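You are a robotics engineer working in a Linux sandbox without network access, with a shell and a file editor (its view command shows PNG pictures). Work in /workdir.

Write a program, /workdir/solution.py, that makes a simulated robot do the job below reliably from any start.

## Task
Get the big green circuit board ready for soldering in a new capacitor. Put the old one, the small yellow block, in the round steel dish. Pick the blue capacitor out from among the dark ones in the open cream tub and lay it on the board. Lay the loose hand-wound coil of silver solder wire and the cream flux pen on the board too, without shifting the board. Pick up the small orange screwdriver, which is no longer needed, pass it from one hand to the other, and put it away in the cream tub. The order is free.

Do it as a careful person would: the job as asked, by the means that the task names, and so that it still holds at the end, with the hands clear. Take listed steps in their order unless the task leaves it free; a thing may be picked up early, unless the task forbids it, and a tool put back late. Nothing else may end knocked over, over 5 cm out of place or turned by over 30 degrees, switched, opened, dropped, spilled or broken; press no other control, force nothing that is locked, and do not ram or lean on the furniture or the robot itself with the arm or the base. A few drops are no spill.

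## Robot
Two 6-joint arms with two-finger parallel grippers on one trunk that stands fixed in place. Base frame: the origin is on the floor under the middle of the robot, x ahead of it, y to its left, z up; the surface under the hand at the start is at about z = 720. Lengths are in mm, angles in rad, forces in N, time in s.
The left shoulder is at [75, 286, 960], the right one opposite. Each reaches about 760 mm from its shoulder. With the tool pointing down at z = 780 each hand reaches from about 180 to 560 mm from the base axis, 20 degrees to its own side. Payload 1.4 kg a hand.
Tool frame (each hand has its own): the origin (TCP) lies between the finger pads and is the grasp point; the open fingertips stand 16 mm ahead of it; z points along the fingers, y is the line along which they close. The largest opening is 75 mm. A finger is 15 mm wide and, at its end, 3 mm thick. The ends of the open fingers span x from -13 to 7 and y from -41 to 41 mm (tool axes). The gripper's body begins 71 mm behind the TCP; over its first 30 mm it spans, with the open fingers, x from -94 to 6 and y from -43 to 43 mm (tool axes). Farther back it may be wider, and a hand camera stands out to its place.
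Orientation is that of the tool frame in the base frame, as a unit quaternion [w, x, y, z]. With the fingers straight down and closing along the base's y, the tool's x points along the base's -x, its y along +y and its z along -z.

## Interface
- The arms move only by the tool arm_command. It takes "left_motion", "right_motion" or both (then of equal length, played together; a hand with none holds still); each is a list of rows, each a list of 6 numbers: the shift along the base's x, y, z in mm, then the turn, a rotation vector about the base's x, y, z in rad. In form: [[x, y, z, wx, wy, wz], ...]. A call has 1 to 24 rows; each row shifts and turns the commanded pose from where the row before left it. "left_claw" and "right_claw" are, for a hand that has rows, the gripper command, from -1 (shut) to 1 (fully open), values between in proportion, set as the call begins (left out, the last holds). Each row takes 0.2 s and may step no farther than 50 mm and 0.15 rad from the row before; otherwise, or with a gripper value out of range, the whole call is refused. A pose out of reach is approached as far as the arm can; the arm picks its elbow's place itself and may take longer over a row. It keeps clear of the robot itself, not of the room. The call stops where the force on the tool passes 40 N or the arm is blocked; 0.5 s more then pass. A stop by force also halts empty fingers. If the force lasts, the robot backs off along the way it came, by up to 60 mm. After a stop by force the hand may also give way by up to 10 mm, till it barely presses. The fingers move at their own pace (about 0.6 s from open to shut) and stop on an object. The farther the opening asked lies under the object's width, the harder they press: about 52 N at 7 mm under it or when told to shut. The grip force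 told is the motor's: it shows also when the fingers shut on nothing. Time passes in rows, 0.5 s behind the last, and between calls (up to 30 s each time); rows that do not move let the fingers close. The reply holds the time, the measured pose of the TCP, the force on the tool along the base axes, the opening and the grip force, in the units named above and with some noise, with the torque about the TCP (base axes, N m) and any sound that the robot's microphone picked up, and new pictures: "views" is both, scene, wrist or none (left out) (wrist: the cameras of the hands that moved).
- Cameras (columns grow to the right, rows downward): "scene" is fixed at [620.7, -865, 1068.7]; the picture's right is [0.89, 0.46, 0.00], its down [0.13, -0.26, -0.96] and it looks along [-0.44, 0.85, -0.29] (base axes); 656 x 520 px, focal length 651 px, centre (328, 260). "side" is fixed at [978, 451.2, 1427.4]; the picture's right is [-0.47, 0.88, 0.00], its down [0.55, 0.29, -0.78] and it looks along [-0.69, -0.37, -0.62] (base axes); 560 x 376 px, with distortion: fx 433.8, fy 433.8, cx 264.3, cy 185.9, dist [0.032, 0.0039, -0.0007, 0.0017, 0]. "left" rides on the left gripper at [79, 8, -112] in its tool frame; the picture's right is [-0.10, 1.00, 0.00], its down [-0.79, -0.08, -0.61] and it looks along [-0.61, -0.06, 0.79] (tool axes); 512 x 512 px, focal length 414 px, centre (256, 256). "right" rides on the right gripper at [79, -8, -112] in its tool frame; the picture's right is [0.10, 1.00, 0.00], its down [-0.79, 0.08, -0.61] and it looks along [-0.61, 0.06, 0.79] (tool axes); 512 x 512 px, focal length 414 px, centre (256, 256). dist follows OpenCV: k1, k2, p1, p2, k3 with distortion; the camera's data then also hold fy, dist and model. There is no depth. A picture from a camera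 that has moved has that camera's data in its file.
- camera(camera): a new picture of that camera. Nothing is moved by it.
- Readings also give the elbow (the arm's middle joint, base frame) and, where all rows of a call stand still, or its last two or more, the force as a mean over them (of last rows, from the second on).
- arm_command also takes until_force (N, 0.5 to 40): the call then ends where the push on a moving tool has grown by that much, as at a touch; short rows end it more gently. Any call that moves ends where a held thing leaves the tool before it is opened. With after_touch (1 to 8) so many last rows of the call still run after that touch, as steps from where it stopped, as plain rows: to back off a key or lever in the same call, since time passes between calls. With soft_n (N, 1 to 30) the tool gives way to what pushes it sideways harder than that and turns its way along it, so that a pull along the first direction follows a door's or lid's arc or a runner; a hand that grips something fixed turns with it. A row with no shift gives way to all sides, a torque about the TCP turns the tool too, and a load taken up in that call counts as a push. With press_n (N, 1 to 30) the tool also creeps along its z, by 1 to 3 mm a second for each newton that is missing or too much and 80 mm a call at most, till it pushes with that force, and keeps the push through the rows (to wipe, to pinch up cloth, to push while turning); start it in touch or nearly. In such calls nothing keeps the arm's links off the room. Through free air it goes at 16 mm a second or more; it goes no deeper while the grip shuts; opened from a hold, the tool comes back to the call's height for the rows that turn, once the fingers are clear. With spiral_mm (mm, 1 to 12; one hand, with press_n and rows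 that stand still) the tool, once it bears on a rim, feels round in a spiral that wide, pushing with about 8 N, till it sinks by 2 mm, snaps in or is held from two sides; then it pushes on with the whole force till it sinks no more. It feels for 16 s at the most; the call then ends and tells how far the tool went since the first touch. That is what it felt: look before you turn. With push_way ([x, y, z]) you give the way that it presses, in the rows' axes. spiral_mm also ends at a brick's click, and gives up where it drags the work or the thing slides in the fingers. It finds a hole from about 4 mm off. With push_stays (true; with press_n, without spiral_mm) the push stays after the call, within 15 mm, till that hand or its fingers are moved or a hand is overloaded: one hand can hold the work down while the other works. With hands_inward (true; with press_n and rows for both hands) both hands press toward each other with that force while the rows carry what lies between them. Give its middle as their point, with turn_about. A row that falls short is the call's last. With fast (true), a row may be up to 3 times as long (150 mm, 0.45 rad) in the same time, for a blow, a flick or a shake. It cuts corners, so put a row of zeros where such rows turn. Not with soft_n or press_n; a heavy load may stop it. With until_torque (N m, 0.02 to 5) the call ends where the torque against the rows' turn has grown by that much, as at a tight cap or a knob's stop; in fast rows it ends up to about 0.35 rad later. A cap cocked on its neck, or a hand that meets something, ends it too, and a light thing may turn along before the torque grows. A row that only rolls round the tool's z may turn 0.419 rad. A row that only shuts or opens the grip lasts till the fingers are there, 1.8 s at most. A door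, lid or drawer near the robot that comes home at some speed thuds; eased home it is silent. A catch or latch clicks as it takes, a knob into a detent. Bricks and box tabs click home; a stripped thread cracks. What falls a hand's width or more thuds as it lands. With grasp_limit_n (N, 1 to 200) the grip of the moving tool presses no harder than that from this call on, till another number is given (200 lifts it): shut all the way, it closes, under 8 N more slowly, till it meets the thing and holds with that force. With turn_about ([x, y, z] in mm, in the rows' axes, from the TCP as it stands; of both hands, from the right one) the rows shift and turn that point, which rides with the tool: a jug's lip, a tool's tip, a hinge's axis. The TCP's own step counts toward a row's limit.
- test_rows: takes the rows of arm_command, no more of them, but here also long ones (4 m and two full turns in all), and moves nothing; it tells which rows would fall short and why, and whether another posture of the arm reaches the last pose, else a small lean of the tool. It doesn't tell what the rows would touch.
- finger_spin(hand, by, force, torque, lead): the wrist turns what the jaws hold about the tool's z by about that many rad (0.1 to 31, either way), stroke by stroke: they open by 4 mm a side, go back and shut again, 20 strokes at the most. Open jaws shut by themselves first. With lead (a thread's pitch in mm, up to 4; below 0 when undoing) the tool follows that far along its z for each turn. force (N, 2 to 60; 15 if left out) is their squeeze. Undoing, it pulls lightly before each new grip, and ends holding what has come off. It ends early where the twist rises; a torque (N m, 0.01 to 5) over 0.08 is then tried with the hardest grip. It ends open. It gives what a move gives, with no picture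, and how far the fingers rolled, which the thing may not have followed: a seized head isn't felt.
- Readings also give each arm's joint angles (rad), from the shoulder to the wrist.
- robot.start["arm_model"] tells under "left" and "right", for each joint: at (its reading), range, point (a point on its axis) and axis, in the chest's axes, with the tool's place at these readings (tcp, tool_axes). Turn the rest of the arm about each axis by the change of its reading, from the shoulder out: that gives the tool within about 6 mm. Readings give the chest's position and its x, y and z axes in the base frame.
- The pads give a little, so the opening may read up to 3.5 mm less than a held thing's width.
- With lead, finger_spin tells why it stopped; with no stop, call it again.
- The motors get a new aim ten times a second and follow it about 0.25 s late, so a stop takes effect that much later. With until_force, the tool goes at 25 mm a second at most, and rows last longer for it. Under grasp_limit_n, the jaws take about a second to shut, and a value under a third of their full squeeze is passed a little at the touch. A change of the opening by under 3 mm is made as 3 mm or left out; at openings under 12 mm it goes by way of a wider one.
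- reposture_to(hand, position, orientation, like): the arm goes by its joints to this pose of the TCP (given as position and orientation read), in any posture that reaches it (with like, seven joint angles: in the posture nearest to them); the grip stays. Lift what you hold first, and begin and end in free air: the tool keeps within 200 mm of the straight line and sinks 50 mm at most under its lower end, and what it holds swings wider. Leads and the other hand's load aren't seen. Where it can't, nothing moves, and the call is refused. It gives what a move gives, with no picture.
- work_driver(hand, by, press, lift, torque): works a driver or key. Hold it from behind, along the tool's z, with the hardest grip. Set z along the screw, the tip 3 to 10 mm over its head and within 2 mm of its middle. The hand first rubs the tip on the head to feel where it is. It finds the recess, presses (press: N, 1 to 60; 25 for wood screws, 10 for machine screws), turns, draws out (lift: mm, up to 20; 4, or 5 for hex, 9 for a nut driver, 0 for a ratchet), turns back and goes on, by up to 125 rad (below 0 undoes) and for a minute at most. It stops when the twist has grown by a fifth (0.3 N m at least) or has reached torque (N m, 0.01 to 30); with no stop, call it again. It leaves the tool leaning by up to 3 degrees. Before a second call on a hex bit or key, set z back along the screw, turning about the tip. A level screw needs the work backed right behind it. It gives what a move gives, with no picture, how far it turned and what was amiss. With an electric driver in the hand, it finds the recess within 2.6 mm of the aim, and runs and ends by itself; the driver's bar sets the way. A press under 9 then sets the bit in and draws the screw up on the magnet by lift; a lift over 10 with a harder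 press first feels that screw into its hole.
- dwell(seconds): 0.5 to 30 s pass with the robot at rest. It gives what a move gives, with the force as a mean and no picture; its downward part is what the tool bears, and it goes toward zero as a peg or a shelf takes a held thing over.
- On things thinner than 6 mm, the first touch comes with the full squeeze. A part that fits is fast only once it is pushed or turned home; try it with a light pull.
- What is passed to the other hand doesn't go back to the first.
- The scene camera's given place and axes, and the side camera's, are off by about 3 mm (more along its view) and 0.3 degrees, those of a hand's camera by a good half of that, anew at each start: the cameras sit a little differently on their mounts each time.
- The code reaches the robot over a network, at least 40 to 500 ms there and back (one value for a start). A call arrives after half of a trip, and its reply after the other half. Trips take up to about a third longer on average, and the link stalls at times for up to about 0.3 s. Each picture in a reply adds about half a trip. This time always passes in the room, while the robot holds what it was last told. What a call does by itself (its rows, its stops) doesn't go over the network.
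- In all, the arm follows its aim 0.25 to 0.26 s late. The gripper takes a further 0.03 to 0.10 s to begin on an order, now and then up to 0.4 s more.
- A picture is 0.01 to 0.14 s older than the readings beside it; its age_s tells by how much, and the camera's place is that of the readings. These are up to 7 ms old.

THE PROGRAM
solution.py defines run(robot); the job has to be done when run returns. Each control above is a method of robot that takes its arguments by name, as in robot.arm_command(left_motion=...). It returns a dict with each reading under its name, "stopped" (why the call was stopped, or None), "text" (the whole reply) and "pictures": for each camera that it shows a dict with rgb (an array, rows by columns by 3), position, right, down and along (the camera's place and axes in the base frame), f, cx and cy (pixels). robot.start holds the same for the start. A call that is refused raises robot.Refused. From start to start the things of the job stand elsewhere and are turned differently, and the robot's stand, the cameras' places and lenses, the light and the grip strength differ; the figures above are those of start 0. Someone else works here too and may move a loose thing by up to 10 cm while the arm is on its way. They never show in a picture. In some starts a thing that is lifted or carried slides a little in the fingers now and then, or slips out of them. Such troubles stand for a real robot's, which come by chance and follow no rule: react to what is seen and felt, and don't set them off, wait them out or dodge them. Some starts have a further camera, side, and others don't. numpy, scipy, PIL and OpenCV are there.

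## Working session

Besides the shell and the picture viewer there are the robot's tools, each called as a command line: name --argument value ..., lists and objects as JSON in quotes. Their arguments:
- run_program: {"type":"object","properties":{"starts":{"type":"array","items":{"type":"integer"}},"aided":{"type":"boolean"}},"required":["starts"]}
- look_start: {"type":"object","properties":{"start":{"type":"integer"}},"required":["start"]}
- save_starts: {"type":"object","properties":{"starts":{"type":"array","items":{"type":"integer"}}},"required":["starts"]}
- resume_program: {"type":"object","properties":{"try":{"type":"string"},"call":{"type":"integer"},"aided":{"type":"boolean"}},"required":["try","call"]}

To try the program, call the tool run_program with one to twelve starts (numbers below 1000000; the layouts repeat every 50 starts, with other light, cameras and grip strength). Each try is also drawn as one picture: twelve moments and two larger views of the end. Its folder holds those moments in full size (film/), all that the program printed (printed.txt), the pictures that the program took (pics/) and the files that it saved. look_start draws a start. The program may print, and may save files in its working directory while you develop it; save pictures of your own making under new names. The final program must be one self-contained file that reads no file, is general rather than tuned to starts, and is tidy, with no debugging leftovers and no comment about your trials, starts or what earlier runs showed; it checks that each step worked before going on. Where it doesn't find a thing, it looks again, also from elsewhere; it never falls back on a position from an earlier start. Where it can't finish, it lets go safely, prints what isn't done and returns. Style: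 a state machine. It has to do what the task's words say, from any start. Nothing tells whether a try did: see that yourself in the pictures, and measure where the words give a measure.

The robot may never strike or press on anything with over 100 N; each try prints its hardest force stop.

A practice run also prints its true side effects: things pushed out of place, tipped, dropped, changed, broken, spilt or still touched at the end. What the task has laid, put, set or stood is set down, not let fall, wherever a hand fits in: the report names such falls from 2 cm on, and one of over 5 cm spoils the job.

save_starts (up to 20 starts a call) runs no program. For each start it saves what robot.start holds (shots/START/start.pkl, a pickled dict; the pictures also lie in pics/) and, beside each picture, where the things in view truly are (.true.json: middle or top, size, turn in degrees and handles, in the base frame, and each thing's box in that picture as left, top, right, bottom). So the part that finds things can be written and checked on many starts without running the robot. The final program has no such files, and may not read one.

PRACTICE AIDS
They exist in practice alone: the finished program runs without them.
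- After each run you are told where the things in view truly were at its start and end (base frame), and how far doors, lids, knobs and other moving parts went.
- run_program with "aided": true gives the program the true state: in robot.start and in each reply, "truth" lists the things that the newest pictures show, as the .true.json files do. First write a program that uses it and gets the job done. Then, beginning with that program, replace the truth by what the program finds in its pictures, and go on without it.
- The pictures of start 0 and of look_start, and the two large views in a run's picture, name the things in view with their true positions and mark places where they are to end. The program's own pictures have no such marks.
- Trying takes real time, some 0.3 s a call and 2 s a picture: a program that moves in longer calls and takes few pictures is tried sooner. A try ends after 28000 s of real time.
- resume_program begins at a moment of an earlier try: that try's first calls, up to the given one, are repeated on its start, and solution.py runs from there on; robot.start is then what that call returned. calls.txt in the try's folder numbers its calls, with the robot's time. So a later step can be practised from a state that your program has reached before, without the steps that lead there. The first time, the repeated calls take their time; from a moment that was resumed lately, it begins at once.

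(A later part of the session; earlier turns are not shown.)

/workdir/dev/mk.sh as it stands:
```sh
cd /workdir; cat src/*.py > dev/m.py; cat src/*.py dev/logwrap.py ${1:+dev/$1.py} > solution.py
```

```bash
cd /workdir; cat src/35_bench.py src/40_plan.py
```

```text
# --------------------------------------------------------------------------
# The bench: where things are and how much room they leave
# --------------------------------------------------------------------------

def area_around(point, reach):
    return np.repeat(point[:2], 2) + reach * np.array([-1, 1, -1, 1])


class Wall(NamedTuple):
    """The wall of a vessel, in the frame of its rim: a square with round corners."""
    straight: float
    rim_radius: float
    floor_radius: float
    depth: float
    thickness: float

    def beyond(self, points):
        radius = np.interp(points[..., 2], (-self.depth, 0), (self.floor_radius, self.rim_radius))
        return box_gap(points[..., :2], self.straight) - radius

    def gap(self, points, within):
        """Signed distances from the wall for points that come down within it or outside it."""
        across = -self.beyond(points) if within else self.beyond(points * [1, 1, 0])
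        return corner_gap(np.stack([across - self.thickness / 2, points[..., 2]], axis=-1))

    def mouth(self):
        return loop(0, self.rim_radius - self.thickness, self.straight)

    def hull(self):
        return np.vstack([loop(0, self.rim_radius + self.thickness, self.straight),
                          loop(-self.depth, self.floor_radius + self.thickness, self.straight)])


WALLS = {TUB: Wall(57, 29, 18.5, 66.5, 5), DISH: Wall(0, 43, 37, 34, 3)}
SOLDER_JOINTS = 3.0     # how far they stand out from the board's face
WORK_AREA = (130, 720, -680, 680)
BOARD_HALF = BOARD.points.max(axis=0)[:2]
TUB_FLOOR = Patch(-80, 81, -80, 81, -56, 2.0)


class Bench:
    def __init__(self):
        self.poses = {}
        self.level = TABLE_Z
        self.clutter = self.heaps = np.zeros(TUB_FLOOR.points().shape[:2])
        self.first_views = []   # of the bench before anything was moved
        self.first_poses = {}

    def inset(self, goal, points):
        """How far points lie inside the outline of the board or of a vessel."""
        local = self.poses[goal].local(points) * [1, 1, 0]
        if goal in WALLS:
            return -WALLS[goal].beyond(local)
        return -box_gap(local[..., :2], BOARD_HALF)

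    def floor(self, goal):
        """The frame of the face on which the board, a vessel or (None) the table bears things."""
        if goal is None:
            return flat_pose(0, 0, self.level)
        pose = self.poses[goal]
        rise = -WALLS[goal].depth if goal in WALLS else SOLDER_JOINTS
        return Pose(pose.place(rise * UP), pose.R)

    def support(self, point):
        """The board or vessel under a point, if any."""
        return next((goal for goal in GOALS if goal in self.poses and self.inset(goal, point) > 0),
                    None)

    def bears(self, goal, thing):
        pose = self.poses[thing]
        overhang = -self.inset(goal, pose.place(thing.points)).min()
        return self.support(pose.p) is goal and (goal in WALLS or overhang < 15)

    def ground(self, points):
        """The height of the face under each point."""
        heights = np.full(points.shape[:-1], self.level)
        for goal in self.poses.keys() & GOALS:
            floor = self.floor(goal)
            plane = points[..., 2] - floor.local(points)[..., 2] / floor.R[2, 2]
            heights = np.where(self.inset(goal, points) > 0, plane, heights)
        return heights

    def room(self, points, thing, support):
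        """The distance from each point to whatever is in the way of a thing on its support."""
        gaps = [np.full(points.shape[:-1], np.inf)]
        for shape in self.poses.keys() - {thing} - ({support} & {BOARD}):
            local = self.poses[shape].local(points)
            if shape in WALLS:
                gaps.append(WALLS[shape].gap(local, shape is support))
            elif shape is BOARD:
                gaps.append(box_gap(local + 25 * UP, np.r_[BOARD_HALF, 25]))
            else:
                gaps.append(box_gap(local, np.maximum(shape.points.max(axis=0), shape.height)))
        return np.min(gaps, axis=0)

    def filled(self, views, rise):
        """Where in a layer of the tub all views show something dark or printed, from 0 to 1.
        The blue capacitor, which is taken out, counts only as lying on something."""
        tub, layer = self.poses[TUB], TUB_FLOOR.points() + rise * UP
        points = tub.place(layer)
        seen = np.full(layer.shape[:2], 0.05)
        covered = 0.5 * seen
        for view in views:
            eye = tub.local(view.pose.p)
            at_rim = layer + (eye - layer) * layer[..., 2:] / (layer[..., 2:] - eye[2])
            visible = view.shows(points) & (WALLS[TUB].beyond(at_rim) < -6)
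            if visible.mean() > 0.3:
                pixels = view.project(points)
                plain = 1.0 + sample(view.rgb[..., 1], pixels)
                shade = ndimage.grey_opening(plain, 3)
                dark = ramp(shade / np.percentile(shade[visible], 70), 0.7, 0.5)
                printed = ndimage.grey_dilation(ramp(plain / shade, 1.25, 1.45) * visible, 9)
                blue = ndimage.grey_dilation(view.colour("blue", pixels), 9) > 0.5
                weight = visible * (300 / np.linalg.norm(eye)) ** 2
                seen += weight
                covered += weight * np.where(blue, rise == 0, np.maximum(dark, printed))
        return ramp(ndimage.grey_closing(covered / seen, 5), 0.5, 0.9)

    def map_clutter(self, views):
        """Note where the tub's floor is covered, and with a wide margin where things are heaped."""
        low, high = self.filled(views, 0), self.filled(views, 24)
        self.clutter = ndimage.gaussian_filter(low, 2) ** 2
        self.heaps = ndimage.gaussian_filter(np.minimum(low, high), 9, mode="constant") ** 3

    def read_tub_map(self, values, points):
        cells = (self.poses[TUB].local(points)[..., :2] - TUB_FLOOR.x0) / TUB_FLOOR.step
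        return ndimage.map_coordinates(values, np.moveaxis(cells, -1, 0), order=1, mode="nearest")

    def snags(self, hands):
        """For hands in the tub, given as points: how far they meet clutter, and heaps."""
        heights = self.floor(TUB).local(hands)[..., 2]
        clutter = self.read_tub_map(self.clutter, hands) * ramp(heights, 18, 10)
        heaps = self.read_tub_map(self.heaps, hands) * ramp(heights, 60, 45)
        return np.column_stack([clutter.max(axis=1), heaps.max(axis=1)])

    def resting(self, shape, pose):
        """The pose with the tilt of the board or the dish, if the thing lies there."""
        support = None if shape in GOALS else self.support(pose.p)
        if support is None:
            return pose
        face = self.poses[support]
        return Pose(pose.p, face.R @ turn((pose.yaw - face.yaw) * UP))

    def screened(self, views, shape, support):
        """The views as far as the vessels' walls let them show a thing on that support."""
        views = [copy.copy(view) for view in views]
        for view, vessel in itertools.product(views, WALLS.keys() & self.poses.keys() - {shape}):
            wall, pose = WALLS[vessel], self.poses[vessel]
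            if vessel is support:
                view.free = view.free & view.cover(pose.place(wall.mouth()), 0)
            elif support not in WALLS:
                view.free = view.free & ~view.cover(pose.place(wall.hull()), 2)
        return views

    def sight(self, shape, views, guess, motions):
        support = None if shape in GOALS else self.support(guess.p)
        return fit(shape, self.screened(views, shape, support), self.resting(shape, guess), motions)

    def stands(self, goal, views):
        """Tells whether the pictures agree that the board or a vessel has kept its place."""
        sighting = self.sight(goal, views, self.poses[goal], freedom(6, 1, 0, 0.05))
        shift = np.linalg.norm(sighting.pose.p - self.poses[goal].p)
        return sighting.agreement > 0.3 and shift < 10

    def confirm(self, shape, views, rise=1.0):
        """Tells whether the pictures show a thing near where it is believed, and notes where."""
        pose = self.poses[shape]
        motions = freedom(6, rise, 0, 0.15)
        others = guesses(shape, self.screened(views, shape, self.support(pose.p)),
                         area_around(pose.p, shape.radius + 40),
                         lambda _: pose.p[2] - shape.height, count=1)
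        sighting = self.sight(shape, views, pose, motions)
        rival = max([sighting] + [self.sight(shape, views, guess, motions) for guess, _ in others],
                    key=lambda rival: rival.strength)
        if rival.strength > 1.5 * sighting.strength:
            sighting = rival
        seen = sighting.agreement > 0.4 and sighting.amount > 0.25
        if seen:
            self.poses[shape] = shape.turned_like(sighting.pose, pose)
        return seen

    def candidates(self, shape, views):
        if shape in GOALS:
            yield from guesses(shape, views, WORK_AREA, lambda _: self.level)
            return
        yield from guesses(shape, self.screened(views, shape, None), WORK_AREA, self.ground)
        for vessel, heap in ((DISH, 0), (TUB, 0), (TUB, 20)):
            if vessel in self.poses:
                middle = self.floor(vessel).p
                yield from guesses(shape, self.screened(views, shape, vessel),
                                   area_around(middle, vessel.radius),
                                   lambda _: middle[2] + heap, count=2)

    def is_look_alike(self, shape, sighting):
        """Tells whether the same was already there while the thing itself lay elsewhere."""
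        if shape not in self.first_poses:
            return False
        before = self.sight(shape, self.first_views, sighting.pose, freedom(4, 4, 0, 0.1))
        return (before.agreement > 0.6 * sighting.agreement and before.amount > 0.8
                and np.linalg.norm(before.pose.p - self.first_poses[shape].p) > 2 * shape.radius)

    def search(self, shape, views):
        """Tells whether the pictures show a thing anywhere, and notes where."""
        found = []
        for guess, score in self.candidates(shape, views):
            rise = 15 if shape not in GOALS and self.support(guess.p) is TUB else 4
            motions = freedom(20, rise, 0.1 * (shape in (BOARD, DISH)), 0.5)
            sighting = self.sight(shape, views, guess, motions)
            if sighting.agreement > 0.4 and sighting.amount > 0.6:
                merit = score * sighting.agreement * min(sighting.amount, 1.5)
                found.append((merit, sighting, motions))
        for _, sighting, motions in sorted(found, key=lambda entry: -entry[0]):
            if not self.is_look_alike(shape, sighting):
                pose = self.sight(shape, views, sighting.pose, motions).pose
                self.poses[shape] = shape.turned_like(pose, self.poses.get(shape, pose))
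                return True
        return False

    def take_stock(self):
        """Find everything in the first pictures.  Tells whether nothing is missing."""
        self.poses, self.first_poses = {}, {}
        found = [self.search(shape, self.first_views) for shape in GOALS + BLOCKS + RODS + (COIL,)]
        self.first_poses = dict(self.poses)
        self.level = np.median([pose.p[2] - shape.height for shape, pose in self.poses.items()
                                if shape in (TUB, BOARD, OLD_CAPACITOR) + RODS] or [TABLE_Z])
        if TUB in self.poses:
            self.map_clutter(self.first_views)
        return all(found)


# --------------------------------------------------------------------------
# Planning: how to take a thing, where to pass it over and where to lay it
# --------------------------------------------------------------------------

PITCHES = np.array([-20, -10, 0, 10, 20, 25, 30, 35, 40]) * DEG
SLIMMEST_PITCH = 20 * DEG
BLUNT_PITCH = 31 * DEG  # at which the fingers' backs do not overhang what lies beyond a thing
CLUTTER_X = 450.0       # beyond which the bench is crowded
IN_SIGHT = np.array([-18, 0, 155])  # the point that a hand's camera sees best, in the tool frame
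GRASP_PLAYS = (24, 15, 9)   # how much wider than a thing the fingers open to take it
RELEASE_PLAY = 9.0      # and to let go of it
RELEASE_GAP = 3.0       # left under a thing, so that the hand does not press on its support
TAKING_OPENING = 42.0
CROSSING = 110 * DEG    # between the hands when they pass a thing over
PASSING_COST = 3.0      # of passing over a thing that need not be


@dataclass(eq=False)
class Errand:
    thing: Shape
    goal: Shape
    station: float = 0.0    # its place on the board, to the left of the middle
    pass_over: bool = False
    taker: str = None       # the hand that it has been passed to
    setbacks: int = 0
    found_at: Pose = None   # by the latest search
    steady: bool = False    # whether the search before had found it at the same place
    laid: bool = False      # set down by the hand, as opposed to fallen
    done: bool = False      # and seen there


class Contact(NamedTuple):
    """A hand at a thing, to take it or to let it go."""
    cost: float
    hand: str
    hold: Hold
    thing: Pose
    tool: Pose
    opening: float
    passing: bool = False   # whether the thing is to go on to the other hand

    @property
    def grip(self):
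        """The tool's pose in the thing's frame."""
        return self.thing.inverse() @ self.tool


def other(hand):
    return HANDS[1 - HANDS.index(hand)]


def cheapest(options, count=1):
    return sorted((option for option in options if option[0] < np.inf),
                  key=lambda option: option[0])[:count]


def dearer(contacts, costs):
    """The contacts with costs added, cheapest first."""
    return cheapest([c._replace(cost=c.cost + cost) for c, cost in zip(contacts, costs)], None)


def crowding(gap, wanted):
    """The cost of a gap that is narrower than wanted."""
    return np.where(gap > 0, 4 * ramp(gap, wanted, 0) ** 2, np.inf)


def hold_cost(hold):
    return hold.width / 40 + (hold.along / 30) ** 2


def grip_at(hold, pitch, depth):
    """The tool in a thing's frame, with the thing's middle `depth` short of the fingertips."""
    axes = hand_axes(hold.heading, pitch)
    return Pose([hold.along, 0, 0] - axes @ [-0.35 * depth, 0, FINGERTIP - depth], axes)


def lowest_point(tool, opening):
    tips = tool.place(box_corners((-FINGER_FRONT, FINGER_FRONT),
                                  (-opening / 2 - 3, opening / 2 + 3), (FINGERTIP,)))
    return tips[tips[:, 2].argmin()]


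def takings(given, hold, pitch):
    """Ways to take a rod from the other hand at a hold, or a little farther from that hand."""
    for farther in (0, 3, 6, 9):
        spot = hold._replace(along=hold.along + farther * np.sign(hold.along - given.hold.along))
        grip = grip_at(spot, pitch, 10)
        hands = given.grip, flat_pose(0, 0, 0).rolled(CROSSING) @ grip
        gap = min(finger_gap(shut.local(wide.place(hand_points(TAKING_OPENING))), hold.width).min()
                  for shut, wide in itertools.permutations(hands))
        cost = (((pitch - SLIMMEST_PITCH) / 0.25) ** 2 + hold_cost(hold) + (farther / 7) ** 4
                + 2 * crowding(gap - 2, 12))
        yield Contact(cost, other(given.hand), spot, flat_pose(0, 0, 0), grip, TAKING_OPENING)


class Planner:
    def __init__(self, arms, bench):
        self.arms = arms
        self.bench = bench
        self.shunned = []   # tool poses at which a step has failed

    def strain(self, hand, tools):
        """The cost of poses for an arm: little, unless a joint is near its end."""
        arm = self.arms[hand]
        joints, reached = arm.solve(tools)
        margin = np.minimum(joints - arm.limits[0], arm.limits[1] - joints)
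        return np.where(reached, np.sum(ramp(margin, 0.4, 0) ** 2, axis=1), np.inf)

    def distrust(self, tools):
        """The cost of tool poses that are like those at which a step has failed."""
        costs = np.zeros(len(tools))
        for failed in self.shunned:
            apart = np.array([way(failed, tool) for tool in tools]) / np.repeat([20, 0.3], 3)
            costs += 3 * np.exp(-np.sum(apart ** 2, axis=1))
        return costs

    def lookouts(self, hand, point):
        """Poses from which a hand's camera sees a place, from up to three sides."""
        arm, target, poses = self.arms[hand], np.r_[point[:2], self.bench.level + 15], []
        for side in (0, -50, 50):
            options = []
            for pitch in (0, -12, 12, -25, 22, 32):
                axes = hand_axes(arm.bearing(point) + side * DEG, pitch * DEG)
                options.append(Pose(target - axes @ IN_SIGHT, axes))
            clear = [pose.place(hand_points(FULL_OPENING))[:, 0].min() > TRUNK_FRONT - 15
                     for pose in options]
            poses += list(itertools.compress(options, arm.solve(options)[1] & clear))[:1]
        return poses

    def rate(self, contacts, thing, support, room=14, snag_costs=(4, 40)):
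        """Contacts of one hand, cheapest first, with the cost of room and reach added."""
        if not contacts:
            return []
        shapes = {opening: hand_points(opening) for opening in {c.opening for c in contacts}}
        points = np.array([c.tool.place(shapes[c.opening]) for c in contacts])
        gaps = self.bench.room(points, thing, support).min(axis=1)
        costs = (2.5 * crowding(gaps + 5, room + 5)
                 + 2.5 * crowding(points[..., 0].min(axis=1) - TRUNK_FRONT + 6, 25))
        if support is TUB:
            costs += self.bench.snags(points) @ snag_costs
        contacts = dearer(contacts, costs + self.distrust([c.tool for c in contacts]))
        for z in (TRAVEL_Z, None):
            if contacts:
                tools = [c.tool.at_height(z) if z else c.tool for c in contacts]
                contacts = dearer(contacts, self.strain(contacts[0].hand, tools) / 2)
        return contacts

    def grasps(self, thing, hand):
        pose = self.bench.poses[thing]
        tips = pose.p[2] - thing.height + (3 if thing in BLOCKS else 0)
        leans = np.array([0, -8, 8, -15, 15] if thing in RODS else [0]) * DEG
        best_pitch, facing = (BLUNT_PITCH, 4) if pose.p[0] > CLUTTER_X else (SLIMMEST_PITCH, 0.3)
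        contacts = []
        for hold, pitch, lean, play in itertools.product(thing.holds, PITCHES, leans, GRASP_PLAYS):
            frame, opening = pose.rolled(lean), hold.width + play
            heights = [lowest_point(frame @ grip_at(hold, pitch, depth), opening)[2]
                       for depth in (30, -10)]
            tool = frame @ grip_at(hold, pitch, np.interp(tips, heights, (30, -10)))
            cost = (((pitch - best_pitch) / 0.35) ** 2 + (lean / 0.1) ** 2 + hold_cost(hold)
                    + ((GRASP_PLAYS[0] - play) / 6.7) ** 2 + facing * (1 - tool.R[1, 1]))
            contacts.append(Contact(cost, hand, hold, frame, tool, opening))
        return self.rate(contacts, thing, self.bench.support(pose.p))

    def rests_on_board(self, errand):
        board = self.bench.poses[BOARD]
        wanted = errand.station * np.sign(board.R[1, 1])
        uphill = np.arctan2(board.R[2, 1], board.R[2, 0])
        yaws = uphill + np.arange(0, 360, 15) * DEG
        for yaw, x, y in itertools.product(yaws, range(-45, 46, 15), range(-135, 136, 15)):
            rest = flat_pose(x, y, errand.thing.height, yaw)
            edge = -box_gap(rest.place(errand.thing.points)[:, :2], BOARD_HALF).max()
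            cost = (x / 40) ** 2 + ((y - wanted) / 50) ** 2 + crowding(edge, 20)
            if errand.thing in RODS:
                cost += 8 * np.sin(yaw - uphill) ** 2
            yield cost, yaw, rest

    def rests_in_vessel(self, errand):
        wall, floor = WALLS[errand.goal], self.bench.floor(errand.goal)
        span = np.arange(-wall.straight - 9, wall.straight + 10, 3)
        places = box_corners(span, span, (errand.thing.height,))
        axis = np.outer(np.linspace(-1, 1, 14), [errand.thing.radius, 0, 0])
        for yaw in np.arange(0, 360, 5 if errand.goal is TUB else 15) * DEG:
            axes = turn(yaw * UP)
            points = places[:, None] + errand.thing.points @ axes.T - wall.depth * UP
            gaps = -wall.beyond(points).max(axis=1) - wall.thickness / 2
            if errand.goal is TUB:
                line = floor.place(places[:, None] + axis @ axes.T)
                clutter = self.bench.read_tub_map(self.bench.clutter, line).mean(axis=1)
                heaps = self.bench.read_tub_map(self.bench.heaps, line).max(axis=1)
                costs = crowding(gaps + 1, 8) / 2 + 20 * clutter + 60 * heaps
            else:
                costs = crowding(gaps, 20)
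            yield from ((cost, yaw, Pose(place, axes)) for cost, place in zip(costs, places))

    @staticmethod
    def rests_on_table(errand):
        for yaw, x, y in itertools.product(ROUND, range(280, 401, 30), range(-540, 541, 30)):
            cost = ((x - 330) / 100) ** 2 + ((abs(y) - 380) / 150) ** 2
            yield cost, yaw, flat_pose(x, y, errand.thing.height, yaw)

    def rests(self, errand):
        """Poses in which the thing would be where it belongs: a few for each turn, with costs."""
        floor, points = self.bench.floor(errand.goal), errand.thing.points
        options = {BOARD: self.rests_on_board,
                   None: self.rests_on_table}.get(errand.goal, self.rests_in_vessel)(errand)
        rests = []
        for _, group in itertools.groupby(options, key=lambda option: option[1]):
            group = [(cost, floor @ rest) for cost, _, rest in group if cost < np.inf]
            if group:
                gaps = self.bench.room(np.array([rest.place(points) for _, rest in group]),
                                       errand.thing, errand.goal).min(axis=1)
                rests += cheapest([(cost + crowding(gap, 20), rest)
                                   for (cost, rest), gap in zip(group, gaps)],
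                                  6 if errand.goal is TUB else 40)
        return cheapest(rests, 200 if errand.thing in RODS else 400)

    def set_downs(self, errand, rests, held):
        """The ways to lay a held thing down, cheapest first."""
        leans = np.array([0, -10, 10, -20, 20, -30, 30] if errand.thing in RODS else [0]) * DEG
        opening, contacts = held.hold.width + RELEASE_PLAY, []
        for lean in leans:
            roll = flat_pose(0, 0, 0).rolled(lean)
            grip = roll @ held.grip
            fall = RELEASE_GAP - min(lowest_point(grip, opening)[2] + errand.thing.height, 0)
            extra = (lean / 0.5) ** 2 + (fall / (10 if errand.goal is TUB else 4)) ** 2
            for cost, rest in rests:
                rest = rest.shifted(fall * UP)
                contacts.append(Contact(cost + extra, held.hand, held.hold,
                                        rest @ roll, rest @ grip, opening))
        if errand.goal is TUB:
            return self.rate(contacts, errand.thing, TUB, room=8, snag_costs=(1, 900))
        return self.rate(contacts, errand.thing, errand.goal)

    def best_with_set_down(self, errand, rests, contacts):
        """Of ways to take a thing, the one that costs least together with laying it down."""
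        best = []
        for contact in cheapest(contacts, None):
            if not rests or best and contact.cost + rests[0][0] > best[0].cost - 0.8:
                break
            best = cheapest(best + [contact._replace(cost=contact.cost + set_down.cost)
                                    for set_down in self.set_downs(errand, rests, contact)[:1]])
        return best

    def best_with_passing(self, errand, rests, grasps):
        """Of ways to take a rod, the one that costs least together with the other hand's part."""
        firsts = {(grasp.hand, grasp.hold): grasp for grasp in reversed(cheapest(grasps, None))}
        return cheapest(grasp._replace(cost=grasp.cost + PASSING_COST + taking.cost, passing=True)
                        for grasp in cheapest(firsts.values(), 6)
                        for taking in self.taking(errand, rests, grasp))

    def grasp(self, errand):
        """How to take the thing.  Once it has been passed over, it stays with the second hand."""
        grasps = [grasp for hand in HANDS for grasp in self.grasps(errand.thing, hand)]
        rests, best = self.rests(errand), []
        if errand.taker or not errand.pass_over:
            best = self.best_with_set_down(errand, rests, [grasp for grasp in grasps
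                                                           if errand.taker in (None, grasp.hand)])
        settled = best and (errand.taker or best[0].cost < 2 * PASSING_COST)
        if errand.thing in RODS and not settled:
            best = cheapest(best + self.best_with_passing(errand, rests, grasps))
        if not best:
            raise Setback("no hand can take it and bring it to its place")
        return best[0]

    def set_down(self, errand, held):
        options = self.set_downs(errand, self.rests(errand), held)
        if not options:
            raise Setback("its place is out of reach")
        return options[0]

    def taking(self, errand, rests, given):
        """How the other hand had best take a rod over, as a list of one or none."""
        return self.best_with_set_down(errand, rests, [
            contact for hold in errand.thing.holds for pitch in np.array([10, 20, 30]) * DEG
            if hold.along != given.hold.along and hold.heading == given.hold.heading
            for contact in cheapest(takings(given, hold, pitch))])

    def meeting(self, errand, held):
        """The giver's pose and the taker's contact for passing a rod over, best over bare table."""
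        options = self.taking(errand, self.rests(errand), held)
        if not options:
            raise Setback("the other hand cannot bring it to its place")
        taking = options[0]
        side = (1 if held.hand == "right" else -1) * np.cos(held.hold.heading)
        choices = itertools.product(range(340, 461, 30), range(-320, 321, 40),
                                    np.array([-15, 0, 15]) * DEG, np.array([45, 55, 65]) * DEG)
        sites = [flat_pose(x, y, TRAVEL_Z + 14, held.hold.heading + yaw).rolled(side * lean)
                 for x, y, yaw, lean in choices]
        turned = [site.rolled(-side * CROSSING) for site in sites]
        offers = [site @ held.grip for site in sites]
        tools = [site @ taking.grip for site in turned]
        below = np.array([site.at_height(self.bench.level).p for site in sites])
        costs = (self.strain(held.hand, offers) + self.strain(taking.hand, tools)
                 + self.distrust(tools)
                 + 3 * ramp(self.bench.room(below, errand.thing, None), 60, 0)
                 + [np.sum(((site.p[:2] - (400, 0)) / 200) ** 2) + site.R[1, 0] ** 2
                    + (abs(site.R[2, 1]) - np.sin(CROSSING / 2)) ** 2 for site in sites])
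        best = np.argmin(costs)
        if costs[best] == np.inf:
            raise Setback("the hands cannot meet")
        return offers[best], taking._replace(thing=turned[best], tool=tools[best])
```

```bash
cd /workdir; cat src/50_job.py; cat dev/logwrap.py
```

```text
# --------------------------------------------------------------------------
# The job, as a state machine
# --------------------------------------------------------------------------

def hand_pose(hand, x, outward, z, heading, pitch):
    """A pose whose y and heading (degrees) count toward the hand's own side."""
    side = 1 if hand == "left" else -1
    return Pose(np.array([x, side * outward, z], float),
                hand_axes(side * heading * DEG, pitch * DEG))


# Pairs of stops from which the hand cameras see the whole bench, the wrists turned many ways.
SURVEY = (((330, 130, 950, -80, 0), (280, 420, 960, 20, 0)),
          ((430, 60, 930, -30, 12), (300, 480, 960, -65, 0)),
          ((280, 250, 960, 0, 0), (430, 400, 930, -10, 5)),
          ((290, 220, 960, 75, 0), (270, 260, 960, 85, 0)),
          ((450, 330, 930, 10, 5), (470, 170, 930, -10, 10)),
          ((480, 400, 880, -30, 20), (400, 20, 930, -55, 18)),
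          ((380, 450, 930, -70, 0), (330, 170, 950, -80, 0)))
PARKED = {hand: hand_pose(hand, 280, 500, 940, 0, 0) for hand in HANDS}

HOVER = 45.0            # from how far the hand makes its last approach
COIL_LEAD = 5.0         # how far beyond its middle the coil is gripped, lest it squeeze out ahead
MIN_SIGHTINGS = 60      # of shared spots, for an arm's errors to count as known
MAX_SURVEYS = 3
MAX_SETBACKS = 9


class State(enum.Enum):
    SURVEY = enum.auto()
    CHOOSE = enum.auto()
    FIND = enum.auto()
    AIM = enum.auto()
    SOUND = enum.auto()
    GRASP = enum.auto()
    LIFT = enum.auto()
    PASS_OVER = enum.auto()
    CARRY = enum.auto()
    SET_DOWN = enum.auto()
    CHECK = enum.auto()
    RECOVER = enum.auto()
    PUT_ASIDE = enum.auto()
    LET_DOWN = enum.auto()
    REVIEW = enum.auto()
    FINISH = enum.auto()
    DONE = enum.auto()


# What is tried, one after the other, when steps fail with a thing in the hand.
REMEDIES = (State.LIFT, State.LIFT, State.PUT_ASIDE, State.PUT_ASIDE, State.LET_DOWN)


class Job:
    """Each state is the method of its name and returns the next state."""

    def __init__(self, robot):
        self.body = Body(robot)
        self.bench = Bench()
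        self.planner = Planner(self.body.arms, self.bench)
        self.errands = [Errand(OLD_CAPACITOR, DISH), Errand(COIL, BOARD, station=85),
                        Errand(NEW_CAPACITOR, BOARD, station=10), Errand(PEN, BOARD, station=-80),
                        Errand(SCREWDRIVER, TUB, pass_over=True)]
        self.errand = None
        self.plan = None        # the contact that is to be made next
        self.held = None        # the contact by which a hand holds the thing
        self.remedies = []      # that are left for this hold
        self.way_back = None    # the hand that is on its last approach, and where that began
        self.sight_line = None  # from the camera to the thing that is aimed at
        self.surveys = 0
        self.setbacks = 0       # outside any errand

    def run(self):
        state = State.SURVEY
        while state is not State.DONE:
            try:
                state = getattr(self, state.name.lower())()
            except (Setback, self.body.robot.Refused) as setback:
                print(f"{self.errand.thing.name if self.errand else 'bench'}: {setback}")
                (self.errand or self).setbacks += 1
                state = State.DONE if state is State.FINISH else State.RECOVER

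    # Motions

    def check_hold(self):
        if self.held and self.body.opening(self.held.hand) < self.held.hold.width / 3:
            self.end_hold()
            raise Setback("it has slipped from the fingers")

    def check_move(self):
        self.check_hold()
        if self.body.reply["stopped"]:
            raise Setback(self.body.reply["stopped"])

    def settle(self, hand, goal):
        """Go to a pose in free air, from which an approach is to begin."""
        for tolerance in (5, 7, 10):
            lacking = self.body.creep(hand, goal)
            self.check_move()
            if np.linalg.norm(lacking) < tolerance:
                self.way_back = hand, goal
                return
        raise Setback("the hand is held back on its way")

    def feel(self, hand, goal, ahead=-UP, to_touch=False):
        """Approach a pose in steps, unless something is in the way, and `to_touch` go on a
        little beyond it till something is.  Returns the way that is left."""
        for left in (26, 11) + ((-6, -11, -16) if to_touch else (0,)):
            short = self.body.creep(hand, goal.shifted(-left * ahead)) @ ahead
            self.check_hold()
            if self.body.reply["stopped"] or short > (8 if left > 0 else 3.5):
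                break
        return left + short

    def come_down(self, plan, to_touch):
        """Lower the open fingers round a thing.  Returns how far above the plan they stop."""
        left = self.feel(plan.hand, plan.tool, to_touch=to_touch)
        if left > max(8, 2 * self.errand.thing.height - 6):
            raise Setback("the fingers met something above it")
        return left

    def rise(self, hand):
        """Go straight up to where the hand is free, in short steps while among things."""
        start = self.body.pose(hand)
        for step in (14, 22, 36, 60, 60):
            height = self.body.pose(hand).p[2]
            if height < TRAVEL_Z - 8:
                self.body.steer(hand, start.at_height(min(height + step, TRAVEL_Z)))
                self.check_move()

    def travel(self, goals):
        self.way_back = None
        for hand in goals:
            self.rise(hand)
        goals = {hand: goal for hand, goal in goals.items()
                 if not is_near(self.body.pose(hand), goal, 20)}
        if goals:
            held = self.held
            loads = {held.hand: held.grip.local(self.errand.thing.points)} if held else {}
            self.body.swing(goals, loads)
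            self.check_move()

    def reach(self, hand, goal):
        """Take one hand to a pose, with the other out of its way."""
        self.travel({other(hand): PARKED[other(hand)]})
        self.travel({hand: goal})

    def head_for(self, contact):
        self.plan = contact
        self.reach(contact.hand, contact.tool.at_height(TRAVEL_Z))

    def close_on(self, contact):
        """Shut the fingers.  Tells whether they stopped on something of about the right width."""
        self.body.set_opening(contact.hand, 0)
        return contact.hold.width / 2 < self.body.opening(contact.hand) < contact.hold.width + 12

    def end_hold(self):
        """Note that the thing has left the hand, and where."""
        held, self.held = self.held, None
        self.bench.poses[self.errand.thing] = self.body.pose(held.hand) @ held.grip.inverse()

    def let_go(self):
        hand, self.way_back = self.held.hand, None
        self.end_hold()
        self.body.set_opening(hand, self.body.opening(hand) + RELEASE_PLAY)

    # Looking

    def views_of_bench(self):
        """Pictures of the whole bench; the hands swap their stops from one time to the next."""
        hands, views = HANDS[::-1] if self.surveys % 2 else HANDS, []
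        self.surveys += 1
        for stops in SURVEY:
            self.travel({hand: hand_pose(hand, *stop) for hand, stop in zip(hands, stops)})
            views += self.body.look(*HANDS)
        return views

    def views_of_place(self, point):
        """Pictures from three sides of a place, taken as they are asked for."""
        hand = self.held.hand if self.held else "left" if point[1] > 0 else "right"
        if not self.held:
            self.rise(hand)
            self.body.set_opening(hand, FULL_OPENING)
        for lookout in self.planner.lookouts(hand, point):
            self.reach(hand, lookout)
            yield from self.body.look(hand)

    def locate(self, shape):
        """Look for a thing around where it last was, and then over the whole bench."""
        bench = self.bench
        near = list(self.views_of_place(bench.poses[shape].p)) if shape in bench.poses else []
        if not (near and bench.search(shape, near)):
            self.travel(PARKED)
            if not bench.search(shape, near + self.views_of_bench()):
                raise Setback(f"the {shape.name} is not in sight")

    def has_stayed(self, goal, *cameras):
        """Tells whether the board or a vessel is where it was; if not, it is looked for."""
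        stayed = goal in self.bench.poses and self.bench.stands(
            goal, self.body.look(*cameras, *self.body.fixed_cameras))
        if not stayed:
            self.locate(goal)
        return stayed

    def seen_in_place(self, errand, views=()):
        """Tells whether these or further pictures show the thing where it belongs."""
        views = itertools.chain(views, self.views_of_place(self.bench.poses[errand.thing].p))
        return (any(self.bench.confirm(errand.thing, [view], rise=6) for view in views)
                and self.bench.bears(errand.goal, errand.thing))

    # States

    def survey(self):
        body, bench = self.body, self.bench
        if not bench.first_views:
            bench.first_views = [body.view_of(*item) for item in body.reply["pictures"].items()]
        bench.first_views += self.views_of_bench()
        sightings = calibrate(list(body.arms.values()), bench.first_views)
        all_found = bench.take_stock()
        settled = all_found and min(sightings) >= MIN_SIGHTINGS
        return State.CHOOSE if settled or self.surveys >= MAX_SURVEYS else State.SURVEY

    def choose(self):
        self.errand = next((errand for errand in self.errands
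                            if not errand.done and errand.setbacks < MAX_SETBACKS), None)
        if self.errand is None:
            return State.REVIEW
        known = {self.errand.thing, self.errand.goal} <= self.bench.poses.keys()
        return State.AIM if known and not self.errand.setbacks else State.FIND

    def find(self):
        errand, bench = self.errand, self.bench
        last = bench.poses.get(errand.thing)
        support = bench.support(last.p) if last else None
        for goal in GOALS:
            if goal is support or goal is errand.goal and goal not in bench.poses:
                self.has_stayed(goal, *HANDS)
        self.locate(errand.thing)
        before, errand.found_at = errand.found_at, bench.poses[errand.thing]
        errand.steady = before is not None and is_near(before, errand.found_at, 6)
        errand.done = (errand.laid or errand.steady) and bench.bears(errand.goal, errand.thing)
        return State.CHOOSE if errand.done else State.AIM

    def aim(self):
        thing, plan = self.errand.thing, self.planner.grasp(self.errand)
        self.head_for(plan)
        self.body.set_opening(plan.hand, plan.opening)
        self.settle(plan.hand, plan.tool.shifted(HOVER * UP))
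        expected, self.plan = self.bench.poses[thing], None
        views = self.body.look(plan.hand)
        seen = self.bench.confirm(thing, views)
        change = self.bench.poses[thing] @ expected.inverse()
        if seen and is_near(plan.tool, change @ plan.tool, 12):
            plan = plan._replace(thing=change @ plan.thing, tool=change @ plan.tool)
        elif not self.errand.steady:
            raise Setback("it has shifted" if seen else "it is no longer where it was")
        self.plan = plan
        self.sight_line = self.plan.thing.p - views[0].pose.p
        return State.SOUND if thing is COIL else State.GRASP

    def sound(self):
        """Feel how high the coil lies, which tells how far off along the line of sight it is."""
        plan = self.plan
        left = self.come_down(plan, to_touch=self.bench.support(plan.thing.p) is None)
        shift = (self.sight_line * left / self.sight_line[2]
                 + COIL_LEAD * unit(self.sight_line * [1, 1, 0]))
        self.plan = plan._replace(thing=plan.thing.shifted(shift), tool=plan.tool.shifted(shift))
        return State.GRASP

    def grasp(self):
        plan = self.plan
        to_touch = self.errand.thing not in BLOCKS and self.bench.support(plan.thing.p) is None
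        left = self.come_down(plan, to_touch)
        if not self.close_on(plan):
            raise Setback("the fingers did not close on it")
        reached = self.body.pose(plan.hand)
        grip = Pose(plan.thing.local(reached.p - to_touch * left * UP), plan.grip.R)
        grip = grip.shifted(-grip.R[:, 1] * (grip.R[:, 1] @ grip.p))
        self.held = plan._replace(thing=reached @ grip.inverse(), tool=reached)
        self.plan = self.way_back = None
        self.errand.laid, self.remedies = False, list(REMEDIES)
        return State.LIFT

    def lift(self):
        self.rise(self.held.hand)
        return State.PASS_OVER if self.held.passing else State.CARRY

    def pass_over(self):
        body, giver = self.body, self.held.hand
        offer, taking = self.planner.meeting(self.errand, self.held)
        self.reach(giver, offer)
        self.settle(giver, offer)
        change = body.pose(giver) @ offer.inverse()
        self.plan = taking = taking._replace(thing=change @ taking.thing, tool=change @ taking.tool)
        ahead = taking.tool.R[:, 2]
        body.set_opening(taking.hand, taking.opening)
        self.travel({taking.hand: taking.tool.shifted(-2 * HOVER * ahead)})
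        self.settle(taking.hand, taking.tool.shifted(-1.5 * HOVER * ahead))
        if self.feel(taking.hand, taking.tool, ahead) > 6 or not self.close_on(taking):
            raise Setback("the other hand did not get hold of it")
        self.check_move()
        self.held, self.plan, self.way_back = taking, None, None
        body.set_opening(giver, TAKING_OPENING)
        body.steer(giver, offer.shifted(-2 * HOVER * offer.R[:, 2]))
        self.check_move()
        self.errand.taker = taking.hand
        return State.CARRY

    def carry(self):
        self.head_for(self.planner.set_down(self.errand, self.held))
        if not self.has_stayed(self.errand.goal, self.held.hand):
            self.head_for(self.planner.set_down(self.errand, self.held))
        return State.SET_DOWN

    def set_down(self):
        plan = self.plan
        self.settle(plan.hand, plan.tool.at_height(TRAVEL_Z - 24))
        left = self.feel(plan.hand, plan.tool)
        if left > (24 if self.errand.goal is TUB else 15):
            raise Setback("the hand met something above its place")
        if left > 2.5 and self.errand.goal is BOARD:
            # Fingers that press on the board would drag it as they open.
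            self.body.steer(plan.hand, self.body.pose(plan.hand).shifted(2 * UP))
        self.let_go()
        self.errand.laid = True
        return State.CHECK

    def check(self):
        hand, self.plan = self.plan.hand, None
        self.rise(hand)
        self.body.set_opening(hand, FULL_OPENING)
        if not self.seen_in_place(self.errand, self.body.look(hand)):
            raise Setback("it is not seen where it was laid")
        self.errand.done = True
        return State.CHOOSE

    def recover(self):
        """Get clear of the step that failed and decide where to go on."""
        plan, way_back, self.plan, self.way_back = self.plan, self.way_back, None, None
        if plan:
            self.planner.shunned.append(plan.tool)
        if way_back:
            hand, pose = way_back
            if plan and not (self.held and self.held.hand == hand):
                self.body.set_opening(hand, plan.opening)
            self.body.steer(hand, pose)
        if self.held:
            return self.remedies.pop(0) if self.remedies else State.FINISH
        if self.setbacks >= MAX_SETBACKS:
            return State.FINISH
        return State.CHOOSE if self.bench.poses else State.SURVEY

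    def put_aside(self):
        """Bring the thing over bare table, from where it can be taken anew."""
        self.head_for(self.planner.set_down(Errand(self.errand.thing, None), self.held))
        return State.LET_DOWN

    def let_down(self):
        """Lower the thing till it is borne, and let go of it."""
        hand, self.plan = self.held.hand, None
        rest = self.body.pose(hand).at_height(self.bench.level + FINGERTIP)
        self.body.creep(hand, rest, force=10.0)
        self.let_go()
        return State.CHOOSE

    def review(self):
        """Look once more at everything that counts as done."""
        for errand in self.errands:
            if errand.done and not self.seen_in_place(errand):
                self.errand, errand.done = errand, False
                raise Setback("it is no longer seen in its place")
        return State.FINISH

    def finish(self):
        for errand in self.errands:
            if not errand.done:
                print(f"Not done: laying the {errand.thing.name} down at the {errand.goal.name}.")
        self.travel(PARKED)
        return State.DONE


def run(robot):
    Job(robot).run()


_run = run
def run(robot):
    import pickle, builtins, traceback, resource, time
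    try:
        import faulthandler; faulthandler.enable(open('fault.txt','w'))
    except Exception as e: builtins.print(e)
    mem=open('mem.txt','w')
    log=[('start',{},robot.start)]
    class W:
        start=robot.start; Refused=robot.Refused
        def __getattr__(s,name):
            def f(**k):
                r=getattr(robot,name)(**k); log.append((name,k,r)); return r
            return f
    global print, fit
    said=[]
    def print(*a):
        log.append(('print',' '.join(map(str,a)),{})); said.append(log[-1][1][:110])
    def plain(c): return c and dict(hand=c.hand,hold=tuple(c.hold),thing=tuple(c.thing),tool=tuple(c.tool),cost=c.cost)
    def wrap(name):
        f=getattr(Job,name); f=getattr(f,'inner',f)
        def g(self):
            log.append(('state',dict(name=name,thing=self.errand and self.errand.thing.name,plan=plain(self.plan),held=plain(self.held),
                poses={s.name:tuple(p) for s,p in self.bench.poses.items()},level=self.bench.level,errors={h:a.errors.copy() for h,a in self.body.arms.items()},cams={c:e.copy() for c,e in self.body.camera_errors.items()}),{}))
            mem.write('%s %d %.1f\n'%(name,resource.getrusage(0).ru_maxrss//1024,time.process_time())); mem.flush()
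            return f(self)
        g.inner=f; setattr(Job,name,g)
    for st in State:
        if st is not State.DONE: wrap(st.name.lower())
    _st=getattr(Body.steer,'inner',Body.steer)
    def steer(self,hand,goal,*a,**k):
        p=self.pose(hand).p; _st(self,hand,goal,*a,**k); log[-1]=(log[-1][0],dict(log[-1][1],goal=goal.p,step=goal.p-p,miss=way(goal,self.pose(hand))),log[-1][2])
    steer.inner=_st; Body.steer=steer
    _fit=getattr(fit,'inner',fit)
    def fit(shape,views,guess,*a,**k):
        s=_fit(shape,views,guess,*a,**k); log.append(('fit',dict(thing=shape.name,n=len(views),guess=tuple(guess),pose=tuple(s.pose),agreement=s.agreement,amount=s.amount),{})); return s
    fit.inner=_fit
    try: _run(W())
    finally:
        def small(r):
            r=dict(r)
            if 'pictures' in r: r['pictures']={c:dict(p,rgb=cv2.imencode('.png',np.ascontiguousarray(p['rgb']))[1]) for c,p in r['pictures'].items()}
            return r
        pickle.dump([(n,k,small(r)) for n,k,r in log],open('log.pkl','wb'))
        builtins.print(resource.getrusage(0).ru_maxrss//1024,'MB',len(said),list(dict.fromkeys(said))[:6])
```

```bash
cd /workdir/dev; cat t_cal.py; echo ------; cat t_sv.py; echo -----; cat brief.sh; ls ../runs | tail -30; df -h /workdir | tail -1; free -m
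```

```text
# calibration quality, old against new code: error of the found things after a rigid fit
import sys,pickle
from common import *; import m, m_old
from t_see import truth, N
for run in runs(sys.argv[1]):
    if not os.path.exists(f'/workdir/runs/{run}/log.pkl'): continue
    L=pickle.load(open(f'/workdir/runs/{run}/log.pkl','rb'))[:24]; T={}
    for n,k,r in L:
        for p in r.get('pictures',{}).values(): p['rgb']=cv2.imdecode(p['rgb'],1)
        for t in r.get('truth',[]): T.setdefault(t['name'],t)
    out=run
    for M in (m_old,m):
        b=M.Body(type('R',(),{'start':L[0][2]})); V=[]
        for n,k,r in L:
            if 'left_position' in r: b.reply=r
            for c,p in r.get('pictures',{}).items(): V.append(b.view_of(c,p))
        c=M.calibrate(list(b.arms.values()),V); B=M.Bench(); B.first_views=V; B.take_stock()
        P={s.name:p for s,p in B.poses.items()}; d=np.array([P[s.name].p-truth(s,T).p for s in N])
        out+=' | %4d %4d off %s rms %.1f'%(*c,d.mean(0),np.sqrt(np.mean(np.sum((d-d.mean(0))**2,1))))
    print(out,flush=True)
------
import sys,pickle
from common import *; import m
from t_see import truth, N
for run in runs(sys.argv[1]):
    L=pickle.load(open(f'/workdir/runs/{run}/log.pkl','rb'))[:24]; T={}
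    for n,k,r in L:
        for p in r.get('pictures',{}).values(): p['rgb']=cv2.imdecode(p['rgb'],1)
        for t in r.get('truth',[]): T.setdefault(t['name'],t)
    b=m.Body(type('R',(),{'start':L[0][2]})); V=[]
    for n,k,r in L:
        if 'left_position' in r: b.reply=r
        for c,p in r.get('pictures',{}).items(): V.append(b.view_of(c,p))
    c=m.calibrate(list(b.arms.values()),V); B=m.Bench(); B.first_views=V; B.take_stock(); out=[]
    off=np.median([B.poses[sh].p-truth(sh,T).p for sh in B.poses],axis=0)
    for sh in N:
        P=truth(sh,T); best=[0,0]; ag=0
        for g,score in B.candidates(sh,V):
            s=B.sight(sh,V,g,m.freedom(20,15 if sh not in m.GOALS and B.support(g.p) is m.TUB else 4,0.1*(sh in(m.BOARD,m.DISH)),.5))
            wrong=int(np.linalg.norm(s.pose.p-off-P.p)>15); merit=score*s.agreement*min(s.amount,1.5)/1.5
            if (not wrong or s.agreement>.4 and s.amount>.6) and merit>best[wrong]:
                best[wrong]=merit
                if not wrong: ag=s.agreement
        out.append('%s %2.0f a%2.0f %2.0f/%-2.0f'%(sh.name[:3],np.linalg.norm(B.poses[sh].p-off-P.p) if sh in B.poses else -1,100*ag,100*best[0],100*best[1]))
    print('%3s'%run[9:],*c,'|'.join(out),flush=True)
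-----
python tr.py $1 | sed -e 's/recover@[0-9]*//; s/choose@[0-9]* //' | tr '\n' ' ' | sed -E 's/!! [a-z ]*: /!/g; s/ from the fingers//g; s/the fingers //g; s/(lift|carry|set_down|sound|pass_over)@[0-9]* //g; s/ and bring it to its place//g; s/it (is|has) //g; s/  +/ /g'; echo; echo
017_start35
017_start51
017_start52
017_start53
017_start54
018_start35
019_start55
019_start56
019_start57
019_start59
019_start62
019_start63
019_start68
019_start69
019_start70
019_start71
019_start72
019_start73
020_start57
020_start74
020_start75
020_start76
020_start77
020_start78
020_start79
020_start80
020_start81
020_start82
020_start83
020_start84
/dev/vda        252G  6.8G   75G   9% /
               total        used        free      shared  buff/cache   available
Mem:            3984         365        2994          13         861        3619
Swap:              0           0           0
```

```bash
cd /workdir; sed -i 's/^MIN_SIGHTINGS = 60      #/MIN_SIGHTINGS = 400     #/' src/50_job.py; grep -n MIN_SIGHTINGS src/*.py; sh dev/mk.sh; python -m pyflakes dev/m.py 2>&1 | head; ls dev
```

```text
src/50_job.py:24:MIN_SIGHTINGS = 400     # of shared spots, for an arm's errors to count as known
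src/50_job.py:219:        settled = all_found and min(sightings) >= MIN_SIGHTINGS
python3.13: No module named pyflakes
a.png
b.png
ba.py
ba_003_start0.pkl
ba_004_start3.pkl
ba_004_start6.pkl
brief.sh
c.png
cache
col.py
common.py
e.py
exp1.py
exp2.py
exp3.py
exp4.py
exp5.py
exp6.py
exp_head.py
fit.py
inject.py
kin.py
lag.py
lag2.py
lag3.py
lag4.py
lag5.py
lag6.py
logwrap.py
m.py
m_old.py
maps.npy
mask.py
mask_left.npy
mask_right.npy
meas.py
mk.sh
o1.txt
o2.txt
o3.txt
o6.txt
old
pics.py
replay.py
sub.py
t_c.py
t_cal.py
t_d.py
t_e.py
t_f.py
t_fall.py
t_find.py
t_g.py
t_h.py
t_hand.py
t_heap.py
t_i.py
t_j.py
t_k.py
t_l.py
t_m.py
t_maps.py
t_mem.py
t_move.py
t_n.py
t_o.py
t_pass.py
t_pen.py
t_plan.py
t_s.py
t_see.py
t_slide.py
t_sv.py
t_x.py
tr.py
vis.py
watch.py
why.py
```

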